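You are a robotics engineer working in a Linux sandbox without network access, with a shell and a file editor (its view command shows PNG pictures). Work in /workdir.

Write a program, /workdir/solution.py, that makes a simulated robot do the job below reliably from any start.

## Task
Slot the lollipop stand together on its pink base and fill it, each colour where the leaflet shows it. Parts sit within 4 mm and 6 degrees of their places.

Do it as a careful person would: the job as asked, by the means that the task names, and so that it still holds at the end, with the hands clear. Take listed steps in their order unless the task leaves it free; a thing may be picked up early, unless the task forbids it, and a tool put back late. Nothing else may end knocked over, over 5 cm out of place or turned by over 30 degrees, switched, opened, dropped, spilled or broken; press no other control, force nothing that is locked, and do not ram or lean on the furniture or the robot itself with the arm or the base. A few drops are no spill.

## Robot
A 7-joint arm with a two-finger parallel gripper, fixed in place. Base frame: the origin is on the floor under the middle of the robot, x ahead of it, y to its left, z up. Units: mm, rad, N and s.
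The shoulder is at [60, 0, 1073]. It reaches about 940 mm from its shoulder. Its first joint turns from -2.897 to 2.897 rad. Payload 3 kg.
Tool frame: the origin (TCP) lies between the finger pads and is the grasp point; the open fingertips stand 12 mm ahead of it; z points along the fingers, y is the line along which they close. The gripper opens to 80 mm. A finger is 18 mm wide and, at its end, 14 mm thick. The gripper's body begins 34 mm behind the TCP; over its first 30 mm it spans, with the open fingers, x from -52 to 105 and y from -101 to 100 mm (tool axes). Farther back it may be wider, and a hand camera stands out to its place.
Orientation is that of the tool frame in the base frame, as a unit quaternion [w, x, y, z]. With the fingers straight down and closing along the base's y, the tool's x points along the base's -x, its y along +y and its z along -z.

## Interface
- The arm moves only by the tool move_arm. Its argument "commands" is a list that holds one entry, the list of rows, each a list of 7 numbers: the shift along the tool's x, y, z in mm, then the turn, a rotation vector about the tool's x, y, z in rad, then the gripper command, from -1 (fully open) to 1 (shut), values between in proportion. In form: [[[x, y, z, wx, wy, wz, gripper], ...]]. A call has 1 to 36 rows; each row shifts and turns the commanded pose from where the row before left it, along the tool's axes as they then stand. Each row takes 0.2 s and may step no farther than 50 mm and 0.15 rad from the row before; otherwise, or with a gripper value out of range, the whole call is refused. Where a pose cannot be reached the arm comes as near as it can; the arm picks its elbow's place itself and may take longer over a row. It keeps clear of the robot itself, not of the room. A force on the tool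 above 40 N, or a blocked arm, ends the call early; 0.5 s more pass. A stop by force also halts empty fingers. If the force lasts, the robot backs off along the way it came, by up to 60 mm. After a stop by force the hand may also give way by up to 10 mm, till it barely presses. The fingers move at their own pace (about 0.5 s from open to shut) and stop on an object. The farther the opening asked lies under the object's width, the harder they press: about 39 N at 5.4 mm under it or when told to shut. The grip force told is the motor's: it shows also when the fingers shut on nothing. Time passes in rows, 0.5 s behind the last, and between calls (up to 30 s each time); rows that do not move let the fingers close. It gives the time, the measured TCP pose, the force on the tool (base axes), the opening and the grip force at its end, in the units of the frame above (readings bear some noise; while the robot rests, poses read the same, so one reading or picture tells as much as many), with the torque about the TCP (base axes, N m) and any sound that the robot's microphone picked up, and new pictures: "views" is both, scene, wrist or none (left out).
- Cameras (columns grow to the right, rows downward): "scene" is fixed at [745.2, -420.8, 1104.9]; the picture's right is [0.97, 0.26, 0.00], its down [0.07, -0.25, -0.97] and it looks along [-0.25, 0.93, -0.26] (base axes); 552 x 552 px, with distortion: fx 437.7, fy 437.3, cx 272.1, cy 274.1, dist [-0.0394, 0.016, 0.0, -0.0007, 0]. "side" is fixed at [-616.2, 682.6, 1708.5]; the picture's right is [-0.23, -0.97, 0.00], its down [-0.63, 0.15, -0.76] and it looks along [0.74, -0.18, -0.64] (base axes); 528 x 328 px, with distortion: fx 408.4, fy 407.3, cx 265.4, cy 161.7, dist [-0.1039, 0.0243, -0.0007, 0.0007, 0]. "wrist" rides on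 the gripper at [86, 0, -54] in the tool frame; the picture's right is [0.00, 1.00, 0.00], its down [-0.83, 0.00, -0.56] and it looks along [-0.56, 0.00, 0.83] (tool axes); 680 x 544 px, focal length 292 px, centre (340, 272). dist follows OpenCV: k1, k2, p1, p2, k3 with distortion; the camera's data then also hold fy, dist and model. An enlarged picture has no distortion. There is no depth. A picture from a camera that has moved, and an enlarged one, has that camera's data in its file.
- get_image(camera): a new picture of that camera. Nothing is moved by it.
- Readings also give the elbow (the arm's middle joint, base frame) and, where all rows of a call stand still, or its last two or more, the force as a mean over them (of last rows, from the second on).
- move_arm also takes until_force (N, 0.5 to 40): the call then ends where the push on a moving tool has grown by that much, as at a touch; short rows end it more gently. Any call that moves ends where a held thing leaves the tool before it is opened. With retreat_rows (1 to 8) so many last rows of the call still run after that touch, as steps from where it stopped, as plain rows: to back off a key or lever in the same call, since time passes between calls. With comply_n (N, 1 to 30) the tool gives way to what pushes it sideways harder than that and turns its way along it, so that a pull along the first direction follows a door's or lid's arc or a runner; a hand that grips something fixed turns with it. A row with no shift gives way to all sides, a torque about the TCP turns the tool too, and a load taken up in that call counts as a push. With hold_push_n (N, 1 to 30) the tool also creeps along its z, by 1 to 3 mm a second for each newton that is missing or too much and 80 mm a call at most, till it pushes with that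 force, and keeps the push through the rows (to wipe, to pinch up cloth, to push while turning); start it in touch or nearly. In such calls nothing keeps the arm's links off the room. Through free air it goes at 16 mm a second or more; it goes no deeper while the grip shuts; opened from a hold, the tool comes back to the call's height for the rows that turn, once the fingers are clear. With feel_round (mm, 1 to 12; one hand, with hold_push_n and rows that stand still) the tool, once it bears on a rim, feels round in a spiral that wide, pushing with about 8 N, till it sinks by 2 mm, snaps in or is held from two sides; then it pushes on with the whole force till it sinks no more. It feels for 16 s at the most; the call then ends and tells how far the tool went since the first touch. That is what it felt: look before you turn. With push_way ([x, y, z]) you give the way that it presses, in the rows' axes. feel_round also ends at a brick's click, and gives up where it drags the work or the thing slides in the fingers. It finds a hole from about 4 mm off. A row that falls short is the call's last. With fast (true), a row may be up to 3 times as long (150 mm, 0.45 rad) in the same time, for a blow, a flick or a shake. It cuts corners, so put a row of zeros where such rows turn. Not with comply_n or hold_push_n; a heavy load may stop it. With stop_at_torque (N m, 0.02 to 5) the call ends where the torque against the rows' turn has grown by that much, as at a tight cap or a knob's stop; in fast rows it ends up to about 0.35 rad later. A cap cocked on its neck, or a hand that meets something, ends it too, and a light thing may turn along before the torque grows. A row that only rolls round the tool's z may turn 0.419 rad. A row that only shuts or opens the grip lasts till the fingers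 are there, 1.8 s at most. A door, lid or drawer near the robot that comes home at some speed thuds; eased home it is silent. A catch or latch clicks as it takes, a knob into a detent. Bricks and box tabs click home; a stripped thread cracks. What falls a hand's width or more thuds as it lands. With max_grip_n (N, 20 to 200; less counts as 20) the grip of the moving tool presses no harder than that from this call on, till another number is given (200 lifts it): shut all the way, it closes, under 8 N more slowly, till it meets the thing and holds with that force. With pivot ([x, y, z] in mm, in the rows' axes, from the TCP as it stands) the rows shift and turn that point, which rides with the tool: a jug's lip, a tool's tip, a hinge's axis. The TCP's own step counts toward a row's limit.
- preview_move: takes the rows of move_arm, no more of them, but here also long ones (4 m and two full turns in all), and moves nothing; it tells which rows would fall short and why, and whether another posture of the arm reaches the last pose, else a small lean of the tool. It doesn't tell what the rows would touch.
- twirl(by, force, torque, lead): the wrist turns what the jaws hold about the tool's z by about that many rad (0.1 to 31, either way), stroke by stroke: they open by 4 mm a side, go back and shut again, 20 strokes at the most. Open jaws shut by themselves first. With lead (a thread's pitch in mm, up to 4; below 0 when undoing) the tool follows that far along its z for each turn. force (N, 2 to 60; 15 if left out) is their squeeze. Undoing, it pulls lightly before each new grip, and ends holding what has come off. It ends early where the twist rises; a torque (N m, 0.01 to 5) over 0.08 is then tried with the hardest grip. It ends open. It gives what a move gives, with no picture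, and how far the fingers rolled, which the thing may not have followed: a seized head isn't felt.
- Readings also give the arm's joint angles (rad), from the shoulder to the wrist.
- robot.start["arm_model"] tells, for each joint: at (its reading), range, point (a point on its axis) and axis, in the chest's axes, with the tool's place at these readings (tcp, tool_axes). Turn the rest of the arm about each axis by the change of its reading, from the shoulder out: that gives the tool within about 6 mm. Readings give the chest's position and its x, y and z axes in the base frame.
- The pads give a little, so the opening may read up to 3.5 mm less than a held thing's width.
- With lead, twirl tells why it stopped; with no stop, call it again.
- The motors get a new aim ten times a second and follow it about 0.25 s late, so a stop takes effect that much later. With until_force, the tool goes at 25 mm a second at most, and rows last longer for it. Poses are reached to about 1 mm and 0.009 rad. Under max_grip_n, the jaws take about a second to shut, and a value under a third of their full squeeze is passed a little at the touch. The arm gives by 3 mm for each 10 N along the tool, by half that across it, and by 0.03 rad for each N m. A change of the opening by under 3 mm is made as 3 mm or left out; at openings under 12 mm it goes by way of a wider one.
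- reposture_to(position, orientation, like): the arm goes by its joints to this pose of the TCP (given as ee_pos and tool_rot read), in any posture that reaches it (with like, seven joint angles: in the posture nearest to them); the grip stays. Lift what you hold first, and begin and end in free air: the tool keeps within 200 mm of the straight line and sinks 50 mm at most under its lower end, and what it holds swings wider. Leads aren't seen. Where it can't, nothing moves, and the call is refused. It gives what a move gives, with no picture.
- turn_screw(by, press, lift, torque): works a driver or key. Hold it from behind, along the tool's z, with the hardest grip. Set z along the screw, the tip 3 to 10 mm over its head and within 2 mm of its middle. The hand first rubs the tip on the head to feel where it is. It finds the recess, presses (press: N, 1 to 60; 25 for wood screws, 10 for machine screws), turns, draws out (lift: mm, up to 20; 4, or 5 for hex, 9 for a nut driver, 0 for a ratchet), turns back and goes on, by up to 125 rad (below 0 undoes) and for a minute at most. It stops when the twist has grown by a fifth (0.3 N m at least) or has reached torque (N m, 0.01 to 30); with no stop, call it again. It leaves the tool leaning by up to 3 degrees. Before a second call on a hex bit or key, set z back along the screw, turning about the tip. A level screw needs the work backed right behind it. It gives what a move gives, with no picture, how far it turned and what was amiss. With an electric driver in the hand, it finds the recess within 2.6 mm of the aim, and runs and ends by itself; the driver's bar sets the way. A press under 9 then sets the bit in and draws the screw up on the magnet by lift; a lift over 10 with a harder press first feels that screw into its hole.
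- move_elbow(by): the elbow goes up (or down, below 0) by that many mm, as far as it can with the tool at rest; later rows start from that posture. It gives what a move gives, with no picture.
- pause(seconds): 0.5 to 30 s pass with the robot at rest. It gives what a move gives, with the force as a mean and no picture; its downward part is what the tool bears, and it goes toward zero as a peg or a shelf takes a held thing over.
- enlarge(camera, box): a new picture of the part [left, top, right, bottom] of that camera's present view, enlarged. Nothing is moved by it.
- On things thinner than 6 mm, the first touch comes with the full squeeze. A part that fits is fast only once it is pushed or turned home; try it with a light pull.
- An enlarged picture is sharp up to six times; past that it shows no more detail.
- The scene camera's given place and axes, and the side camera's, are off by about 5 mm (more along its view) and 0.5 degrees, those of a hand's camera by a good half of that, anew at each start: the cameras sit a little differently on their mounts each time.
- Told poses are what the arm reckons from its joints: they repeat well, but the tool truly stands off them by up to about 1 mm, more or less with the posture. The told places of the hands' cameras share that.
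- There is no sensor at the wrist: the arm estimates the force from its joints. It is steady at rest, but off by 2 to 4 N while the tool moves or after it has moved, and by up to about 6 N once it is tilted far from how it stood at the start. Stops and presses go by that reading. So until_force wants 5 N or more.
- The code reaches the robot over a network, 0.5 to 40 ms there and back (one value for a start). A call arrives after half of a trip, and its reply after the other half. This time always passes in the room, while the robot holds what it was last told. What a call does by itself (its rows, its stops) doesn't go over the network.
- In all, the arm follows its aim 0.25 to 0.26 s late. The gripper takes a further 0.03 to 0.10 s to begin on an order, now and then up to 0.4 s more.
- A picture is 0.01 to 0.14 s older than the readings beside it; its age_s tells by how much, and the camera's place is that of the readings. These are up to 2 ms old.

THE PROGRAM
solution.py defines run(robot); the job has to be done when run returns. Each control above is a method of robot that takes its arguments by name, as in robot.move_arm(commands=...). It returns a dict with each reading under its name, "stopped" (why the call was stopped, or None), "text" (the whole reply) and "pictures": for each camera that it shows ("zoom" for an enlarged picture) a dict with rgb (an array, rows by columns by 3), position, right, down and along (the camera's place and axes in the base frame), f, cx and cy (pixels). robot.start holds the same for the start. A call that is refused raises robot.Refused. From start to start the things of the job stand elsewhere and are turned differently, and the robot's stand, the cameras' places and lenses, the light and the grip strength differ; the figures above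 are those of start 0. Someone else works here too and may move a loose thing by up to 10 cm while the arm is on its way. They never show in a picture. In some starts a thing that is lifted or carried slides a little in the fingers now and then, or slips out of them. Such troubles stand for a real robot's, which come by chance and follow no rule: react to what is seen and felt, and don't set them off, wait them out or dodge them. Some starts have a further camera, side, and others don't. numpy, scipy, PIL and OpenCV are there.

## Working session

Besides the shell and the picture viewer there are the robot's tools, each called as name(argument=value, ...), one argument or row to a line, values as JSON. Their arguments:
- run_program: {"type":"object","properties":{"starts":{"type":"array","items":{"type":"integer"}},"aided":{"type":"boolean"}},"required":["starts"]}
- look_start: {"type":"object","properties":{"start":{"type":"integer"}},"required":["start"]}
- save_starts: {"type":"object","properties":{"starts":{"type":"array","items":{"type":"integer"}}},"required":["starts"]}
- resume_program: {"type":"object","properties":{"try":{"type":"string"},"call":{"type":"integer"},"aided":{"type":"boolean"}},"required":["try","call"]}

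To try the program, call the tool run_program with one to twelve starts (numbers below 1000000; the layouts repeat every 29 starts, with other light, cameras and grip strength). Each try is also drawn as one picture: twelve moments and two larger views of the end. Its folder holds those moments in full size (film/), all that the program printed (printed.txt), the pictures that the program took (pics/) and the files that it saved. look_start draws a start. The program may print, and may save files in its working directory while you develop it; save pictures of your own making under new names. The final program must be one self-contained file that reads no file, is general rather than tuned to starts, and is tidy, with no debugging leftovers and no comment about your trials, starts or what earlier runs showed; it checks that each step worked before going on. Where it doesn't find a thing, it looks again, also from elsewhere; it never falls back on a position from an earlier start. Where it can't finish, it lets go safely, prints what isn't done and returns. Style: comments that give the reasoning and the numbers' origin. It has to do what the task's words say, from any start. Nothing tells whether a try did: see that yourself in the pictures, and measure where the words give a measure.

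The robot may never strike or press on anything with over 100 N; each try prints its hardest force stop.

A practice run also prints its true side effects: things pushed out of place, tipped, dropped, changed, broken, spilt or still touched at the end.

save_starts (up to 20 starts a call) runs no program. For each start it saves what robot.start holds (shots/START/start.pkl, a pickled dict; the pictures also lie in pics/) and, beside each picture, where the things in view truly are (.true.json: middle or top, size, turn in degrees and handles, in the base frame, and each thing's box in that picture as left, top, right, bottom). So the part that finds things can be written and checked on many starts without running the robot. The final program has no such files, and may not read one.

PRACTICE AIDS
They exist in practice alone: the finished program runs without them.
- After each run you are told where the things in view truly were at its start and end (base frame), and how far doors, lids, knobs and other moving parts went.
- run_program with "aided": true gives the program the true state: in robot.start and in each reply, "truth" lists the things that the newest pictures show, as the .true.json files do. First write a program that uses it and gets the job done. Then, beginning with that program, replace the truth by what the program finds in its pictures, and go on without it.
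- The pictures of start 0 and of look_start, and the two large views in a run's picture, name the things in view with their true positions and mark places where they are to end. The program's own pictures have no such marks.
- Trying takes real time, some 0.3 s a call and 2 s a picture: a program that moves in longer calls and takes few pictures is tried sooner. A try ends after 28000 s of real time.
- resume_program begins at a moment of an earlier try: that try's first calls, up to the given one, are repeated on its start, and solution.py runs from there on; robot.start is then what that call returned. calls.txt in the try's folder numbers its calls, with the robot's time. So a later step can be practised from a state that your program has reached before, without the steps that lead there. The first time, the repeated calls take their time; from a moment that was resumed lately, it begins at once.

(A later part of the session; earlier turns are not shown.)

```bash
cd /workdir && tail -9 runs/026_start11/log.txt | cut -c1-170; head -5 runs/026_start6/log.txt | cut -c1-200; for s in 12 15 16 17 19; do echo == $s; grep -E 'TAKE|PRINT T|  ! |SEAT|laid' runs/026_start$s/log.txt | grep -v 'stopped in row.*TOUCH' | grep -B1 -E 'PRINT|  ! ' | grep -v '^--' | cut -c1-125; done
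```

```text
   75 c33      fit green  1 v [11] sup 0.87 col 0.94 n 58 d [ 0.1  0.1 -0.5] [-0.3  0.2  0. ] err [ 0.6 -0.4  2.1] 81
   78 c35      fit green  1 v [12] sup 0.79 col 0.94 n 56 d [-0.1  0.1 -0.6] [-1.1  0.5  0.4] err [ 0.3 -0.2  1.3] 81
   78 c35      fit green  1 v [12] sup 0.77 col 0.95 n 56 d [ 0.1  0.3 -0.6] [-1.1  0.5 -0. ] err [0.6 0.2 1.9] 81
   82 c40      held green  v 14 sup 1.00 first 1.00/2 slid [-0.3 -0.3 -0.8] [ 0.  -3.7  0.3] err [ 0.4 -0.3  4.2] 81 op 25.3
   98 c50      held green  v 16 sup 0.75 first 0.70/45 slid [-3.8 -0.2  1.8] [-0.4 51.8  0.5] err [ -6.7 -13.2 -19.5] 76 op 25.3
  104 c51  RELEASE [-1.3 -0.6 -0.5]
  109 c54  PRINT Not finished: there is no room for the green lollipop. Not in place: left side, right side, front rail, back rail, header card, green lollipop in the bac
  109 c54  END [('ste', 0), ('ste', 0), ('hea', 0)]
  109 c54  PRINT t 108.6 calls 54 pics 16 cpu 38
    1 c2   PRINT Trying again: there is no clear way
    2 c4   PRINT Trying again: there is no clear way
    3 c6   PRINT Trying again: there is no clear way
    5 c8   PRINT Trying again: there is no clear way
    6 c10  PRINT Trying again: there is no clear way
== 12
   31 c25  TAKE red lollipop [714.4 255.3 754.4] cost 6.5 gap 40 rise 50 z [ 1.8 -1.7 -9.7] cpu 33
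   77 c36  PRINT Trying again: the fingers missed the red lollipop
  103 c51  TAKE red lollipop [713.9 255.7 752.9] cost 7.0 gap 40 rise 50 z [ 1.7 -1.7 -9.7] cpu 40
  123 c61     ! move_arm stopped in row 2: the held thing left the tool {'heard': 'thud'} [-0.8, -1.2, 4.4] 0.0
  126 c63  PRINT Trying again: the fingers missed the red lollipop
  152 c78  TAKE red lollipop [713.9 254.9 752.7] cost 7.0 gap 40 rise 50 z [ 1.8 -1.7 -9.7] cpu 45
  172 c89  PRINT Trying again: the fingers missed the red lollipop
== 15
  138 c72  TAKE green lollipop [910.4 192.6 754.1] cost 13.3 gap 33 rise 40 z [ 5.   3.7 -7.8] cpu 49
  163 c84  PRINT Trying again: the fingers missed the green lollipop
== 16
   37 c28  TAKE red lollipop [514.7 382.5 754.5] cost 5.7 gap 40 rise 50 z [ 3.1 -0.3 -9.5] cpu 29
   77 c38  PRINT Trying again: the fingers missed the red lollipop
  117 c60  TAKE red lollipop [514.2 382.7 753.2] cost 6.2 gap 40 rise 50 z [ 1.6  1.8 -9.7] cpu 37
  140 c72  PRINT Trying again: the fingers missed the red lollipop
  175 c93  TAKE red lollipop [513.8 383.8 753.9] cost 5.5 gap 40 rise 50 z [ 1.6  1.8 -9.7] cpu 45
  198 c105 PRINT Trying again: the fingers missed the red lollipop
  232 c126 TAKE red lollipop [511.9 389.2 753.8] cost 5.2 gap 40 rise 40 z [ 2.2  1.1 -9.7] cpu 53
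  248 c134 PRINT Trying again: something is in the way to the red lollipop
  335 c182 TAKE red lollipop [518.7 382.2 753.8] cost 6.7 gap 40 rise 50 z [ 1.7  1.8 -9.7] cpu 66
  354 c193    ! move_arm stopped in row 3: the held thing left the tool {} [-1.1, -1.0, 2.4] 0.0
  354 c193 PRINT Trying again: the red lollipop has slipped out
  395 c215 TAKE red lollipop [521.1 388.9 753.9] cost 5.2 gap 40 rise 50 z [ 1.8  1.6 -9.7] cpu 79
  420 c227 PRINT Trying again: the fingers missed the red lollipop
  456 c249 TAKE red lollipop [519.7 390.1 753.8] cost 5.2 gap 40 rise 50 z [ 1.8  1.6 -9.7] cpu 87
  482 c262 PRINT Trying again: the fingers missed the red lollipop
  519 c284 TAKE red lollipop [519.1 395.3 754.2] cost 5.3 gap 40 rise 40 z [ 2.   1.3 -9.7] cpu 98
  539 c294 PRINT Trying again: the fingers missed the red lollipop
  579 c317 TAKE red lollipop [521.8 395.6 753.9] cost 5.3 gap 40 rise 50 z [ 2.   1.3 -9.7] cpu 106
  598 c327 PRINT Trying again: the fingers missed the red lollipop
  638 c350 TAKE red lollipop [522.5 393.7 753.6] cost 5.3 gap 40 rise 50 z [ 2.   1.3 -9.7] cpu 114
  654 c359    ! move_arm stopped in row 2: the force on the tool passed its limit at 40 N (the readings are from after the st
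  656 c360    ! move_arm  {'stops so far': '1, the hardest at 40 N'} [-1.4, 1.1, -0.1] 40.0
  657 c361    ! move_arm  {'stops so far': '1, the hardest at 40 N'} [-0.2, -2.0, -0.5] 40.0
  657 c361 PRINT Trying again: the fingers missed the red lollipop
  658 c362    ! move_arm  {'stops so far': '1, the hardest at 40 N'} [0.0, -0.5, -0.7] 79.9
  661 c363    ! move_arm  {'stops so far': '1, the hardest at 40 N'} [-0.7, -2.6, -1.4] 79.9
  663 c364    ! move_arm  {'stops so far': '1, the hardest at 40 N'} [-2.4, 0.7, -0.2] 79.9
  665 c365    ! move_arm  {'stops so far': '1, the hardest at 40 N'} [0.3, -0.6, -1.1] 79.9
  667 c366    ! move_arm  {'stops so far': '1, the hardest at 40 N'} [0.2, -0.3, -1.2] 79.9
  669 c368    ! move_arm  {'stops so far': '1, the hardest at 40 N'} [-1.5, 0.9, -1.2] 79.9
  672 c369    ! move_arm  {'stops so far': '1, the hardest at 40 N'} [-1.9, 0.8, 0.2] 79.9
  674 c371    ! move_arm  {'stops so far': '1, the hardest at 40 N'} [-0.7, -0.2, -1.0] 79.9
  676 c372    ! move_arm  {'stops so far': '1, the hardest at 40 N'} [-1.2, -0.4, 0.0] 79.9
  683 c374    ! move_arm  {'stops so far': '1, the hardest at 40 N'} [-1.4, 0.3, -1.0] 79.9
  686 c375    ! move_arm  {'stops so far': '1, the hardest at 40 N'} [-1.1, 0.9, 0.1] 79.9
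  688 c376    ! move_arm  {'stops so far': '1, the hardest at 40 N'} [-1.3, -1.8, 0.1] 79.9
  690 c377    ! move_arm  {'stops so far': '1, the hardest at 40 N'} [-2.3, 0.2, -0.8] 79.9
  693 c379    ! move_arm  {'stops so far': '1, the hardest at 40 N'} [-0.6, -0.3, -1.1] 79.9
  695 c380    ! move_arm  {'stops so far': '1, the hardest at 40 N'} [-2.3, 0.4, -1.1] 79.9
  698 c382    ! move_arm  {'stops so far': '1, the hardest at 40 N'} [-0.6, 0.2, -1.2] 79.9
  700 c383    ! move_arm  {'stops so far': '1, the hardest at 40 N'} [-1.8, 0.0, 0.0] 79.9
  700 c384 TAKE red lollipop [534.8 404.5 754.3] cost 5.3 gap 40 rise 50 z [ 2.   1.4 -9.7] cpu 126
  707 c385    ! move_arm  {'stops so far': '1, the hardest at 40 N'} [-1.9, -0.1, -0.1] 40.0
  709 c386    ! move_arm  {'stops so far': '1, the hardest at 40 N'} [-0.8, -0.7, -1.4] 40.0
  711 c387    ! move_arm  {'stops so far': '1, the hardest at 40 N'} [-0.8, -1.4, -0.6] 40.0
  713 c389    ! move_arm  {'stops so far': '1, the hardest at 40 N'} [-0.4, -0.1, 0.7] 40.0
  715 c391    ! move_arm  {'stops so far': '1, the hardest at 40 N'} [-0.4, -1.4, -0.6] 40.0
  716 c392    ! move_arm  {'stops so far': '1, the hardest at 40 N'} [-0.7, 0.9, 5.4] 28.4
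  717 c393    ! move_arm stopped in row 3: the held thing left the tool {'stops so far': '1, the hardest at 40 N'} [-0.5, 0.3
  717 c393 PRINT Trying again: the red lollipop has slipped out
  718 c394    ! move_arm  {'stops so far': '1, the hardest at 40 N'} [-0.5, 0.3, 0.5] 79.9
  721 c395    ! move_arm  {'stops so far': '1, the hardest at 40 N'} [-2.2, -0.2, 0.9] 79.9
  723 c396    ! move_arm  {'stops so far': '1, the hardest at 40 N'} [-1.3, -1.9, -0.9] 79.9
  726 c397    ! move_arm  {'stops so far': '1, the hardest at 40 N'} [-0.6, -1.3, -0.1] 79.9
  727 c398    ! move_arm  {'stops so far': '1, the hardest at 40 N'} [-1.2, 0.3, -1.5] 79.9
  730 c400    ! move_arm  {'stops so far': '1, the hardest at 40 N'} [-1.3, 0.3, 1.6] 79.9
  732 c401    ! move_arm  {'stops so far': '1, the hardest at 40 N'} [-1.8, -0.4, 0.0] 79.9
  734 c403    ! move_arm  {'stops so far': '1, the hardest at 40 N'} [-1.1, 0.0, -1.5] 79.9
  737 c404    ! move_arm  {'stops so far': '1, the hardest at 40 N'} [-0.3, 0.0, 0.1] 79.9
  737 c405 TAKE yellow lollipop [751.1 187.6 754.6] cost 2.1 gap 40 rise 40 z [  0.  -0. -10.] cpu 137
  749 c406    ! move_arm  {'stops so far': '1, the hardest at 40 N'} [-0.3, 0.1, 0.1] 40.0
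  751 c407    ! move_arm  {'stops so far': '1, the hardest at 40 N'} [-2.0, 0.5, 0.3] 40.0
  754 c408    ! move_arm  {'stops so far': '1, the hardest at 40 N'} [-2.6, -0.1, 0.7] 40.0
  755 c409    ! move_arm  {'stops so far': '1, the hardest at 40 N'} [-0.5, 0.0, -1.9] 40.0
  758 c411    ! move_arm  {'stops so far': '1, the hardest at 40 N'} [-3.0, -2.4, -1.5] 40.0
  760 c413    ! move_arm  {'stops so far': '1, the hardest at 40 N'} [-2.8, -0.7, -2.2] 40.0
  761 c414    ! move_arm  {'stops so far': '1, the hardest at 40 N'} [-2.8, -0.7, -2.3] 25.6
  763 c415    ! move_arm  {'stops so far': '1, the hardest at 40 N'} [-1.4, -1.4, -0.2] 25.6
  765 c418    ! move_arm  {'stops so far': '1, the hardest at 40 N'} [-1.6, -0.9, -0.1] 25.6
  768 c419    ! move_arm  {'stops so far': '1, the hardest at 40 N'} [-2.2, -0.4, -0.6] 25.6
  769 c422    ! move_arm  {'stops so far': '1, the hardest at 40 N'} [-2.0, 0.2, -0.9] 25.6
  772 c423    ! move_arm  {'stops so far': '1, the hardest at 40 N'} [-2.0, 0.4, 0.4] 25.6
  774 c424    ! move_arm  {'stops so far': '1, the hardest at 40 N'} [-2.1, 0.4, 0.4] 26.3
  775 c425    ! move_arm  {'stops so far': '1, the hardest at 40 N'} [-2.0, 0.4, 0.4] 40.3
  777 c426    ! move_arm  {'stops so far': '1, the hardest at 40 N'} [-0.4, -0.8, 0.4] 40.3
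  777 c426 TAKE side [204.1 714.6 745.9] cost 0.8 gap 47 rise 60 z [  0.   0. -10.] cpu 139
  779 c427    ! move_arm  {'stops so far': '1, the hardest at 40 N'} [-0.7, -0.8, 0.4] 47.5
  781 c428    ! move_arm  {'stops so far': '1, the hardest at 40 N'} [-0.9, 0.9, 0.6] 47.5
  784 c429    ! move_arm  {'stops so far': '1, the hardest at 40 N'} [-0.8, -1.7, 0.7] 47.5
  788 c430    ! move_arm  {'stops so far': '1, the hardest at 40 N'} [-2.8, 0.1, -0.1] 47.5
  790 c432    ! move_arm  {'stops so far': '1, the hardest at 40 N'} [-0.3, 0.0, 0.0] 47.5
  792 c434    ! move_arm  {'stops so far': '1, the hardest at 40 N'} [-2.4, -0.7, -0.7] 47.5
  793 c435    ! move_arm  {'stops so far': '1, the hardest at 40 N'} [-2.3, -0.6, -0.6] 32.8
  796 c436    ! move_arm  {'stops so far': '1, the hardest at 40 N'} [-0.5, 0.0, -0.5] 32.8
  796 c437 SEAT left side
  797 c438    ! move_arm  {'stops so far': '1, the hardest at 40 N'} [-1.7, -0.5, -1.0] 32.8
  800 c439    ! move_arm  {'stops so far': '1, the hardest at 40 N'} [-0.8, -1.6, 0.3] 32.8
  802 c440    ! move_arm  {'stops so far': '1, the hardest at 40 N'} [-2.8, 0.4, 0.0] 32.8
  804 c441    ! move_arm  {'stops so far': '1, the hardest at 40 N'} [-2.1, -1.7, 0.5] 32.8
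  806 c442    ! move_arm  {'stops so far': '1, the hardest at 40 N'} [-0.6, -0.4, -0.3] 32.8
  807 c443    ! move_arm stopped in row 5: the held thing left the tool {'stops so far': '1, the hardest at 40 N'} [-0.7, -0.
  807 c443 PRINT Trying again: the side has slipped out
  808 c444    ! move_arm  {'stops so far': '1, the hardest at 40 N'} [-0.5, -0.6, -0.4] 79.9
  811 c445    ! move_arm  {'stops so far': '1, the hardest at 40 N'} [-2.3, 0.3, -1.0] 79.9
  813 c446    ! move_arm  {'stops so far': '1, the hardest at 40 N'} [-0.6, -0.5, -0.7] 79.9
  816 c447    ! move_arm  {'stops so far': '1, the hardest at 40 N'} [-1.7, 0.1, 0.5] 79.9
  818 c448    ! move_arm  {'stops so far': '1, the hardest at 40 N'} [0.0, 0.3, 0.6] 79.9
  820 c449    ! move_arm  {'stops so far': '1, the hardest at 40 N'} [-0.4, 1.0, 0.3] 79.9
  822 c450    ! move_arm  {'stops so far': '1, the hardest at 40 N'} [-1.1, -0.7, -0.1] 79.9
  824 c452    ! move_arm  {'stops so far': '1, the hardest at 40 N'} [-0.4, -0.3, 0.9] 79.9
  826 c453    ! move_arm  {'stops so far': '1, the hardest at 40 N'} [-2.7, 1.2, 0.5] 79.9
  829 c455    ! move_arm  {'stops so far': '1, the hardest at 40 N'} [-0.4, -0.5, 0.7] 79.9
  831 c456    ! move_arm  {'stops so far': '1, the hardest at 40 N'} [-0.1, -0.4, 0.0] 79.9
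  836 c458    ! move_arm  {'stops so far': '1, the hardest at 40 N'} [-3.1, -0.6, -0.1] 79.9
  839 c459    ! move_arm  {'stops so far': '1, the hardest at 40 N'} [-3.3, -0.9, -0.2] 79.9
  841 c460    ! move_arm  {'stops so far': '1, the hardest at 40 N'} [-1.3, -1.4, 0.6] 79.9
  843 c461    ! move_arm  {'stops so far': '1, the hardest at 40 N'} [-2.2, -1.0, 1.3] 79.9
  846 c463    ! move_arm  {'stops so far': '1, the hardest at 40 N'} [-1.7, -0.8, -0.2] 79.9
  848 c464    ! move_arm  {'stops so far': '1, the hardest at 40 N'} [-1.1, 0.0, 0.6] 79.9
  850 c466    ! move_arm  {'stops so far': '1, the hardest at 40 N'} [-2.0, -0.2, 0.2] 79.9
  853 c467    ! move_arm  {'stops so far': '1, the hardest at 40 N'} [-1.4, -0.7, 0.5] 79.9
  855 c469    ! move_arm  {'stops so far': '1, the hardest at 40 N'} [-1.6, -0.5, -0.3] 79.9
  857 c470    ! move_arm  {'stops so far': '1, the hardest at 40 N'} [-2.0, -0.6, 0.2] 79.9
  859 c471    ! move_arm  {'stops so far': '1, the hardest at 40 N'} [-2.7, -0.2, -1.1] 79.9
  861 c472    ! move_arm  {'stops so far': '1, the hardest at 40 N'} [-1.0, 0.5, 0.0] 79.9
  864 c474    ! move_arm  {'stops so far': '1, the hardest at 40 N'} [-2.8, -0.7, -0.5] 79.9
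  866 c475    ! move_arm  {'stops so far': '1, the hardest at 40 N'} [-1.4, 0.2, -1.1] 79.9
  868 c477    ! move_arm  {'stops so far': '1, the hardest at 40 N'} [-3.4, -2.6, -0.8] 79.9
  871 c478    ! move_arm  {'stops so far': '1, the hardest at 40 N'} [-0.7, -0.1, 0.4] 79.9
  872 c479    ! reposture_to  {'stops so far': '1, the hardest at 40 N'} [-0.9, 0.4, -1.4] 79.9
  876 c481    ! move_arm  {'stops so far': '1, the hardest at 40 N'} [-0.2, -0.9, 0.2] 79.9
  878 c482    ! move_arm  {'stops so far': '1, the hardest at 40 N'} [-0.5, -0.7, -0.6] 79.9
  880 c483    ! reposture_to  {'stops so far': '1, the hardest at 40 N'} [-0.9, -1.2, 1.1] 79.9
  882 c484    ! move_arm  {'stops so far': '1, the hardest at 40 N'} [0.0, 0.0, -2.0] 79.9
  885 c485    ! move_arm  {'stops so far': '1, the hardest at 40 N'} [-0.4, -0.2, 0.1] 79.9
  888 c487    ! move_arm  {'stops so far': '1, the hardest at 40 N'} [-1.6, 0.5, 0.4] 79.9
  890 c488    ! move_arm  {'stops so far': '1, the hardest at 40 N'} [-1.2, -1.5, 1.3] 79.9
  892 c490    ! move_arm  {'stops so far': '1, the hardest at 40 N'} [1.0, 1.6, -1.0] 79.9
  895 c491    ! move_arm  {'stops so far': '1, the hardest at 40 N'} [1.2, -1.2, -0.4] 79.9
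  898 c493    ! move_arm  {'stops so far': '1, the hardest at 40 N'} [0.1, -0.4, -1.7] 79.9
  899 c494    ! move_arm  {'stops so far': '1, the hardest at 40 N'} [-1.5, -1.7, -0.1] 79.9
  901 c495    ! move_arm  {'stops so far': '1, the hardest at 40 N'} [-3.4, 0.8, -0.4] 79.9
  903 c496    ! move_arm  {'stops so far': '1, the hardest at 40 N'} [0.1, -1.2, -0.6] 79.9
  904 c497    ! reposture_to  {'stops so far': '1, the hardest at 40 N'} [0.2, -1.8, -0.9] 79.9
  907 c499    ! move_arm  {'stops so far': '1, the hardest at 40 N'} [-1.3, 1.3, 0.0] 79.9
  909 c500    ! move_arm  {'stops so far': '1, the hardest at 40 N'} [-0.3, 1.6, 1.7] 79.9
  912 c502    ! move_arm  {'stops so far': '1, the hardest at 40 N'} [-1.8, 0.2, -0.7] 79.9
  914 c503    ! move_arm  {'stops so far': '1, the hardest at 40 N'} [-1.3, -0.4, -0.5] 79.9
  917 c505    ! move_arm  {'stops so far': '1, the hardest at 40 N'} [-1.4, -1.5, -0.7] 79.9
  919 c506    ! move_arm  {'stops so far': '1, the hardest at 40 N'} [-1.8, -0.2, 0.7] 79.9
  920 c507    ! move_arm  {'stops so far': '1, the hardest at 40 N'} [-1.6, -0.4, -2.0] 79.9
  922 c508    ! move_arm  {'stops so far': '1, the hardest at 40 N'} [-1.6, -1.4, 1.4] 79.9
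  925 c510    ! move_arm  {'stops so far': '1, the hardest at 40 N'} [-1.8, 0.5, -1.0] 79.9
  927 c511    ! move_arm  {'stops so far': '1, the hardest at 40 N'} [-1.8, 0.5, -0.1] 79.9
  929 c512    ! reposture_to  {'stops so far': '1, the hardest at 40 N'} [-2.1, 0.5, -1.9] 79.9
  931 c514    ! move_arm  {'stops so far': '1, the hardest at 40 N'} [-1.5, 1.1, -1.0] 79.9
  934 c515    ! move_arm  {'stops so far': '1, the hardest at 40 N'} [-1.7, -0.1, 0.1] 79.9
  935 c516    ! reposture_to  {'stops so far': '1, the hardest at 40 N'} [-2.0, -0.3, -0.4] 79.9
  938 c518    ! move_arm  {'stops so far': '1, the hardest at 40 N'} [-3.1, -0.4, -1.7] 79.9
  941 c519    ! move_arm  {'stops so far': '1, the hardest at 40 N'} [-1.5, 0.2, -2.6] 79.9
  944 c520    ! move_arm  {'stops so far': '1, the hardest at 40 N'} [-2.7, -1.0, 0.6] 79.9
  945 c521    ! reposture_to  {'stops so far': '1, the hardest at 40 N'} [-3.6, -1.1, -0.2] 79.9
  947 c522    ! move_arm  {'stops so far': '1, the hardest at 40 N'} [-2.1, 0.1, -0.6] 79.9
  949 c523    ! move_arm  {'stops so far': '1, the hardest at 40 N'} [-2.1, 0.2, -0.1] 79.9
  951 c525    ! move_arm  {'stops so far': '1, the hardest at 40 N'} [-2.0, 0.3, 0.1] 79.9
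  953 c526    ! move_arm  {'stops so far': '1, the hardest at 40 N'} [-1.9, 0.8, 0.5] 79.9
  955 c527    ! move_arm  {'stops so far': '1, the hardest at 40 N'} [-1.3, 1.0, -1.0] 79.9
  958 c529    ! move_arm  {'stops so far': '1, the hardest at 40 N'} [-2.1, 0.0, 0.0] 79.9
  960 c530    ! move_arm  {'stops so far': '1, the hardest at 40 N'} [-1.6, 0.0, 0.4] 79.9
  962 c531    ! move_arm  {'stops so far': '1, the hardest at 40 N'} [-1.8, 0.3, 0.6] 79.9
  962 c532 TAKE side [291.5 741.9 746.2] cost 0.9 gap 47 rise 60 z [  0.  -0. -10.] cpu 152
  967 c533    ! move_arm  {'stops so far': '1, the hardest at 40 N'} [-1.9, 0.3, 0.6] 47.2
  969 c534    ! move_arm  {'stops so far': '1, the hardest at 40 N'} [-1.2, 0.8, 0.7] 47.2
  972 c535    ! move_arm  {'stops so far': '1, the hardest at 40 N'} [-2.9, 1.2, 1.0] 47.2
  974 c536    ! move_arm  {'stops so far': '1, the hardest at 40 N'} [-0.6, -0.1, -0.9] 47.2
  976 c537    ! reposture_to  {'stops so far': '1, the hardest at 40 N'} [-2.4, 0.0, 1.0] 47.2
  977 c538    ! move_arm  {'stops so far': '1, the hardest at 40 N'} [-1.2, 0.5, -0.2] 47.2
  980 c540    ! move_arm  {'stops so far': '1, the hardest at 40 N'} [-1.8, -0.2, -0.1] 47.2
  981 c542    ! move_arm  {'stops so far': '1, the hardest at 40 N'} [-1.5, -0.4, 0.6] 47.2
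  982 c543    ! move_arm  {'stops so far': '1, the hardest at 40 N'} [-1.6, -0.5, 0.6] 32.8
  985 c544    ! move_arm  {'stops so far': '1, the hardest at 40 N'} [-1.5, -0.6, -1.4] 32.8
  985 c545 SEAT left side
  987 c546    ! move_arm  {'stops so far': '1, the hardest at 40 N'} [-1.6, 1.0, 0.1] 32.8
  989 c547    ! move_arm  {'stops so far': '1, the hardest at 40 N'} [-1.4, 1.0, -2.2] 32.8
  990 c548    ! move_arm  {'stops so far': '1, the hardest at 40 N'} [-1.3, 0.6, -2.7] 32.8
  992 c549    ! move_arm  {'stops so far': '1, the hardest at 40 N'} [0.4, -0.2, -1.2] 32.8
  994 c551    ! move_arm  {'stops so far': '1, the hardest at 40 N'} [0.1, -1.5, -1.0] 32.8
  995 c553    ! move_arm  {'stops so far': '1, the hardest at 40 N'} [0.9, -0.2, -0.2] 32.8
  996 c555    ! move_arm  {'stops so far': '1, the hardest at 40 N'} [0.2, 1.6, -0.6] 32.8
  998 c558    ! move_arm  {'stops so far': '1, the hardest at 40 N'} [-0.9, 2.8, -0.1] 32.8
  999 c559    ! move_arm  {'stops so far': '1, the hardest at 40 N'} [-1.3, 1.4, -1.0] 32.8
 1000 c561    ! move_arm  {'stops so far': '1, the hardest at 40 N'} [-1.1, 1.7, -1.1] 32.8
 1001 c562    ! move_arm  {'stops so far': '1, the hardest at 40 N'} [-1.6, 1.7, -1.4] 32.8
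 1002 c563    ! move_arm  {'stops so far': '1, the hardest at 40 N'} [-1.8, 1.4, -0.5] 32.8
 1005 c566    ! move_arm  {'stops so far': '1, the hardest at 40 N'} [-1.3, 0.5, -2.3] 32.8
 1006 c567    ! move_arm  {'stops so far': '1, the hardest at 40 N'} [-0.2, -0.4, -0.6] 32.8
 1007 c569    ! move_arm  {'stops so far': '1, the hardest at 40 N'} [-1.2, -0.1, -0.5] 32.8
 1008 c571    ! move_arm  {'stops so far': '1, the hardest at 40 N'} [-0.4, 0.9, -0.1] 32.8
 1012 c573    ! move_arm  {'stops so far': '1, the hardest at 40 N'} [1.0, 1.2, -0.1] 32.8
 1013 c574    ! move_arm  {'stops so far': '1, the hardest at 40 N'} [1.4, 0.7, -0.9] 32.8
 1014 c575    ! move_arm  {'stops so far': '1, the hardest at 40 N'} [0.4, -0.2, 0.4] 32.8
 1020 c578    ! move_arm  {'stops so far': '1, the hardest at 40 N'} [-0.3, 1.5, -3.5] 32.8
 1021 c579    ! move_arm  {'stops so far': '1, the hardest at 40 N'} [-3.2, 0.0, -0.8] 32.8
 1022 c581    ! move_arm  {'stops so far': '1, the hardest at 40 N'} [-2.8, 0.2, -0.9] 32.8
 1023 c582    ! move_arm  {'stops so far': '1, the hardest at 40 N'} [-2.9, 0.1, -0.8] 32.8
 1024 c583    ! move_arm  {'stops so far': '1, the hardest at 40 N'} [-1.7, 0.6, -0.5] 32.8
 1027 c586    ! move_arm  {'stops so far': '1, the hardest at 40 N'} [-0.7, -1.2, -3.7] 32.8
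 1028 c587    ! move_arm  {'stops so far': '1, the hardest at 40 N'} [-0.3, -1.7, -2.5] 32.8
 1032 c589    ! move_arm  {'stops so far': '1, the hardest at 40 N'} [-1.6, 0.5, -1.2] 32.8
 1036 c591    ! move_arm  {'stops so far': '1, the hardest at 40 N'} [-0.7, 1.1, -0.9] 32.8
 1040 c593    ! move_arm  {'stops so far': '1, the hardest at 40 N'} [-0.7, 2.8, 0.0] 32.8
 1040 c594    ! move_arm  {'stops so far': '1, the hardest at 40 N'} [1.3, 2.1, -3.1] 32.8
 1047 c597    ! move_arm  {'stops so far': '1, the hardest at 40 N'} [-1.1, 0.2, -4.1] 32.8
 1048 c598    ! move_arm  {'stops so far': '1, the hardest at 40 N'} [-2.7, 1.8, -0.9] 32.8
 1048 c598 PRINT Trying again: the left side does not go in
 1053 c600    ! move_arm  {'stops so far': '1, the hardest at 40 N'} [-0.9, 0.4, -0.4] 33.1
 1054 c601    ! move_arm  {'stops so far': '1, the hardest at 40 N'} [-1.2, 0.4, -0.5] 47.2
 1056 c602    ! move_arm  {'stops so far': '1, the hardest at 40 N'} [-1.0, -0.7, -0.2] 47.2
== 17
  136 c73  TAKE green lollipop [550.2 200.3 753.7] cost 6.2 gap 40 rise 40 z [ 2.9 -1.3 -9.5] cpu 42
  153 c85  PRINT Trying again: the fingers missed the green lollipop
  169 c95  TAKE green lollipop [549.8 201.  752.7] cost 6.3 gap 40 rise 40 z [ 1.6 -1.8 -9.7] cpu 48
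  190 c105 PRINT Trying again: the fingers missed the green lollipop
  486 c300 SEAT red lollipop in the back rail
  489 c301    ! move_arm stopped in row 8: the held thing left the tool {'heard': 'thud'} [1.2, 0.1, -0.8] 0.0
  489 c301 PRINT Trying again: the red lollipop has slipped out
== 19
  104 c53  TAKE yellow lollipop [530.4 216.6 754.1] cost 5.5 gap 40 rise 40 z [ 1.6 -1.8 -9.7] cpu 41
  127 c66  PRINT Trying again: the fingers missed the yellow lollipop
```

View /workdir/start0/pics/000_side.png

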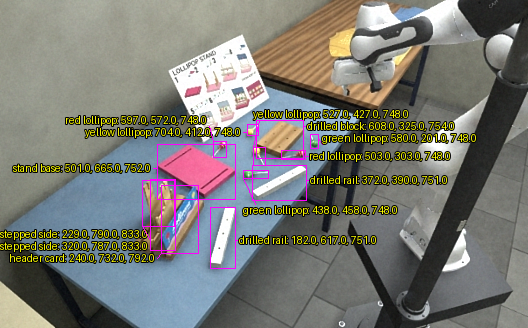

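```bash
cd /workdir && wc -l src/*.py dev/*.py && cat mk.sh summ.sh ed.py && cat dev/overlay.py
```

```text
   133 src/a_geometry.py
   142 src/b_kinematics.py
   185 src/c_shapes.py
   206 src/d_vision.py
   243 src/e_finding.py
    94 src/f_arm.py
   245 src/g_planning.py
   106 src/h_stand.py
   433 src/i_job.py
    53 dev/calib0.py
    46 dev/ex_base.py
    18 dev/kin.py
    84 dev/overlay.py
    28 dev/t_colour.py
    22 dev/t_held.py
    18 dev/t_plan.py
    29 dev/t_survey.py
    16 dev/truthscene.py
  2101 total
#!/bin/sh
cd /workdir; cat src/*.py > solution.py; [ "$1" = final ] || cat dev/overlay.py >> solution.py; python3 -m py_compile solution.py
#!/bin/sh
# summary of a run number
for d in /workdir/runs/$1_start*; do echo "== $(basename $d) lays $(grep -c ' LAY ' $d/log.txt) straight $(grep -c STRAIGHTEN $d/log.txt) extra-lowers $(grep -E ' hover -?[12]' $d/log.txt | wc -l) surveys $(grep -c ' found ' $d/log.txt) $(grep ' END' $d/log.txt | sed "s/.*END//;s/[(',]//g;s/)/,/g")"; done
import os;os.chdir('/workdir')
def sub(f,a,b):
    f=f if '/' in f else next('src/'+x for x in os.listdir('src') if x.startswith(f+'_'))
    s=open(f).read();assert s.count(a)==1,(f,s.count(a),a);open(f,'w').write(s.replace(a,b,1))
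def between(f,a,b,new):
    f=f if '/' in f else next('src/'+x for x in os.listdir('src') if x.startswith(f+'_'))
    s=open(f).read();i=s.index(a);k=s.index(b,i) if b else len(s);open(f,'w').write(s[:i]+new+s[k:])


# ======== DEV OVERLAY ========
import pickle,time,traceback
np.set_printoptions(precision=1,suppress=True,linewidth=220)
_L=open('log.txt','w');_J=[None];_N=[0];_TR=[[]];_T=[0];_C=[0]
def _log(*a): print('%5.0f c%-3d'%(_T[0],_C[0]),*a,file=_L,flush=True)
def _wrap(cls,name,before=None,after=None):
    f=getattr(cls,name)
    def g(self,*a,**k):
        if before: before(self,*a,**k)
        r=f(self,*a,**k)
        if after: after(self,r,*a,**k)
        return r
    setattr(cls,name,g)
class _Rob:
    def __init__(s,r): s.r=r;s.start=r.start;s.Refused=r.Refused
    def __getattr__(s,n):
        def g(**k):
            _C[0]+=1
            try: r=getattr(s.r,n)(**k)
            except s.Refused as e: _log('REFUSED',n,e);raise
            _T[0]=r.get('time_s',_T[0])
            if r.get('truth') and r.get('pictures'): _TR[0]=r['truth']
            ex={a:b for a,b in r.items() if a not in('stopped','text','time_s','ee_pos','tool_rot','force','ft_torque','opening','grip_force','joint angles','elbow','chest position','chest axes','pictures','truth','age_s') and 'mean' not in a and 'joints allow' not in a and a!='taken' and not a.startswith('stopped') and 'times; it' not in a}
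            if r.get('stopped') or ex: _log('   !',n,(r.get('stopped') or '').replace('the force on the tool changed by as much as was asked','TOUCH').split('; the commanded')[0][:150],ex,r.get('force'),r.get('opening'))
            return r
        return g
_CEN={'base':[0,0,12],'side':[0,0,87.5],'rail':[0,0,11],'card':[0,0,46],'panel holder':[0,0,13],'drilled block':[0,0,14],'leaflet':[0,96,133]}
def _err(t):
    c=carry(t.pose,_CEN.get(t.shape.name,[0,0,-31.8]))
    e=[(c-x['centre'],x['tilt']) for x in _TR[0] if t.shape.name in x['name']]
    return min(e,key=lambda v:norm(v[0])) if e else ''
def _saw(self,v,pic):
    j=_J[0];_N[0]+=1;v.n=_N[0]
    pickle.dump(dict(pic={k:x for k,x in pic.items() if k!='rgb'},png=cv2.imencode('.png',pic['rgb'])[1],tool=self.tool,opening=self.opening,posture=self.posture,gains=self.camera.gains,offset=self.camera.offset,
      things=[(t.shape.name,t.pose,t is j.held) for t in j.scene.things],h=j.scene.table_height,outline=j.scene.table_outline,truth=_TR[0]),open('v%03d.pkl'%v.n,'wb'))
_wrap(Arm,'view_of',after=_saw)
_ft=fit_things;_Q=[0]
def fit_things(things,views,*a,**k):
    f=_ft(things,views,*a,**k)
    if not _Q[0]: _log('    fit',things[0].shape.name[:6],len(things),'v',[v.n for v in views],'sup %.2f col %.2f n %d'%(f.support,f.colour,f.samples),'d',Thing(things[0].shape,f.pose).middle-things[0].middle,turn_of(f.pose@inv(things[0].pose))/DEG,'err',*_err(Thing(things[0].shape,f.pose)))
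    return f
def _q(v):
    def g(*a,**k): _Q[0]=v
    return g
def _fm(s,r,v): _Q[0]=0;_log('found',len(s.things),'missing',s.missing(),'cpu %.0f'%time.process_time())
_wrap(Scene,'find_missing',_q(1),_fm)
_wrap(Job,'survey',after=lambda s,r:_log('gains',s.arm.camera.gains*10,'cam',s.arm.camera.offset[:3,3],'table %.1f'%s.scene.table_height,[p.name[0] for p in s.stand.places[5:]]))
_wrap(Job,'take',lambda s,t,p:_log('TAKE',t.shape.name,t.pose[:3,3],'cost %.1f gap %d rise %d'%(p.cost,p.gap,p.rise),'z',p.tool[:3,2]*10,'cpu %.0f'%time.process_time()))
_wrap(Job,'seat',lambda s,p:_log('SEAT',p.name))
_wrap(Job,'release',lambda s,*a:_log('RELEASE',s.arm.force))
_wrap(Job,'lay_elsewhere',lambda s,t,*a:_log('LAY',t.shape.name),lambda s,r,*a:_log('laid',r))
_wrap(Job,'straighten',lambda s,p:_log('STRAIGHTEN',p.name))
_wrap(Job,'look_again',lambda s,*a:_log('LOOK AGAIN'))
_wrap(Job,'hover',after=lambda s,g,p,h:_log('  hover',h,*(s.misfit(s.goal_of(p))@s.base.pose[:3,:3]),'F',s.arm.force))
_wrap(Job,'lower',after=lambda s,r,p,*a:_log('  lower',*(s.misfit(s.goal_of(p))@s.base.pose[:3,:3]),'F',s.arm.force@s.base.pose[:3,:3]))
def _sf(s,f,views,sc):
    _log('    stand v',[v.n for v in views],'share %.2f n %d'%(_LF[0].share,_LF[0].samples),'d',(s.base.pose-s.rest)[:3,3]@s.rest[:3,:3],*[f"{p.name[0]}{(p.thing.middle-Thing(p.shape,s.due(p)).middle)@s.rest[:3,:3]}t{(_err(p.thing) or '??')[1]}" for p in s.places[:4] if p.thing])
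_LF=[None];_wrap(Fit,'__init__',after=lambda s,*a:_LF.__setitem__(0,s))
_wrap(Stand,'fit',after=_sf)
_wrap(Arm,'reposture',lambda s,q:np.abs(s.posture-q).max()>.7 and _log('   repost',(s.posture-q)*10,q*10))
_H=[None]
def _fh0(s,v,**k): _Q[0]=1;_H[0]=(s.hold,time.process_time());_FL.clear()
def _fh1(s,r,v,**k):
    _Q[0]=0;f=next((f for f in _FL if f.pose is s.held.pose),_FL[0])
    if not r: _log('    HELD NOT SEEN')
    _log('    held',s.held.shape.name[:6],'v',_N[0],'sup %.2f first %.2f/%d'%(f.support,_FL[0].support,len(_FL)),'slid',(s.hold@inv(_H[0][0]))[:3,3],turn_of(s.hold@inv(_H[0][0]))/DEG,'err',*_err(s.held),'op',s.arm.opening)
_FL=[];_wrap(Fit,'__init__',after=lambda s,*a:_FL.append(s))
_wrap(Job,'fit_held',_fh0,_fh1)
_wrap(Stand,'sits',after=lambda s,r,p,*a:r or _log('  NOT SITTING',p.name))
_wrap(Job,'inspect',lambda s:_log('INSPECT'))
_print=print
def print(*a,**k):
    if 'file' not in k: _Q[0]=0;_log('PRINT',*a)
    _print(*a,**k)
_wrap(Job,'__init__',after=lambda s,*a:_J.__setitem__(0,s))
_run=run
def run(robot):
    try: _run(_Rob(robot))
    except Exception as e: _log(traceback.format_exc());print('CRASH',repr(e)[:200])
    finally:
        _log('END',[(t['name'].split()[0][:3],t['tilt']) for t in _TR[0] if t.get('centre',[0,0,0])[2]>790 and any(k in t['name'] for k in('lolli','rail','side','header'))])
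        print('t',_T[0],'calls',_C[0],'pics',_N[0],'cpu %.0f'%time.process_time())
```

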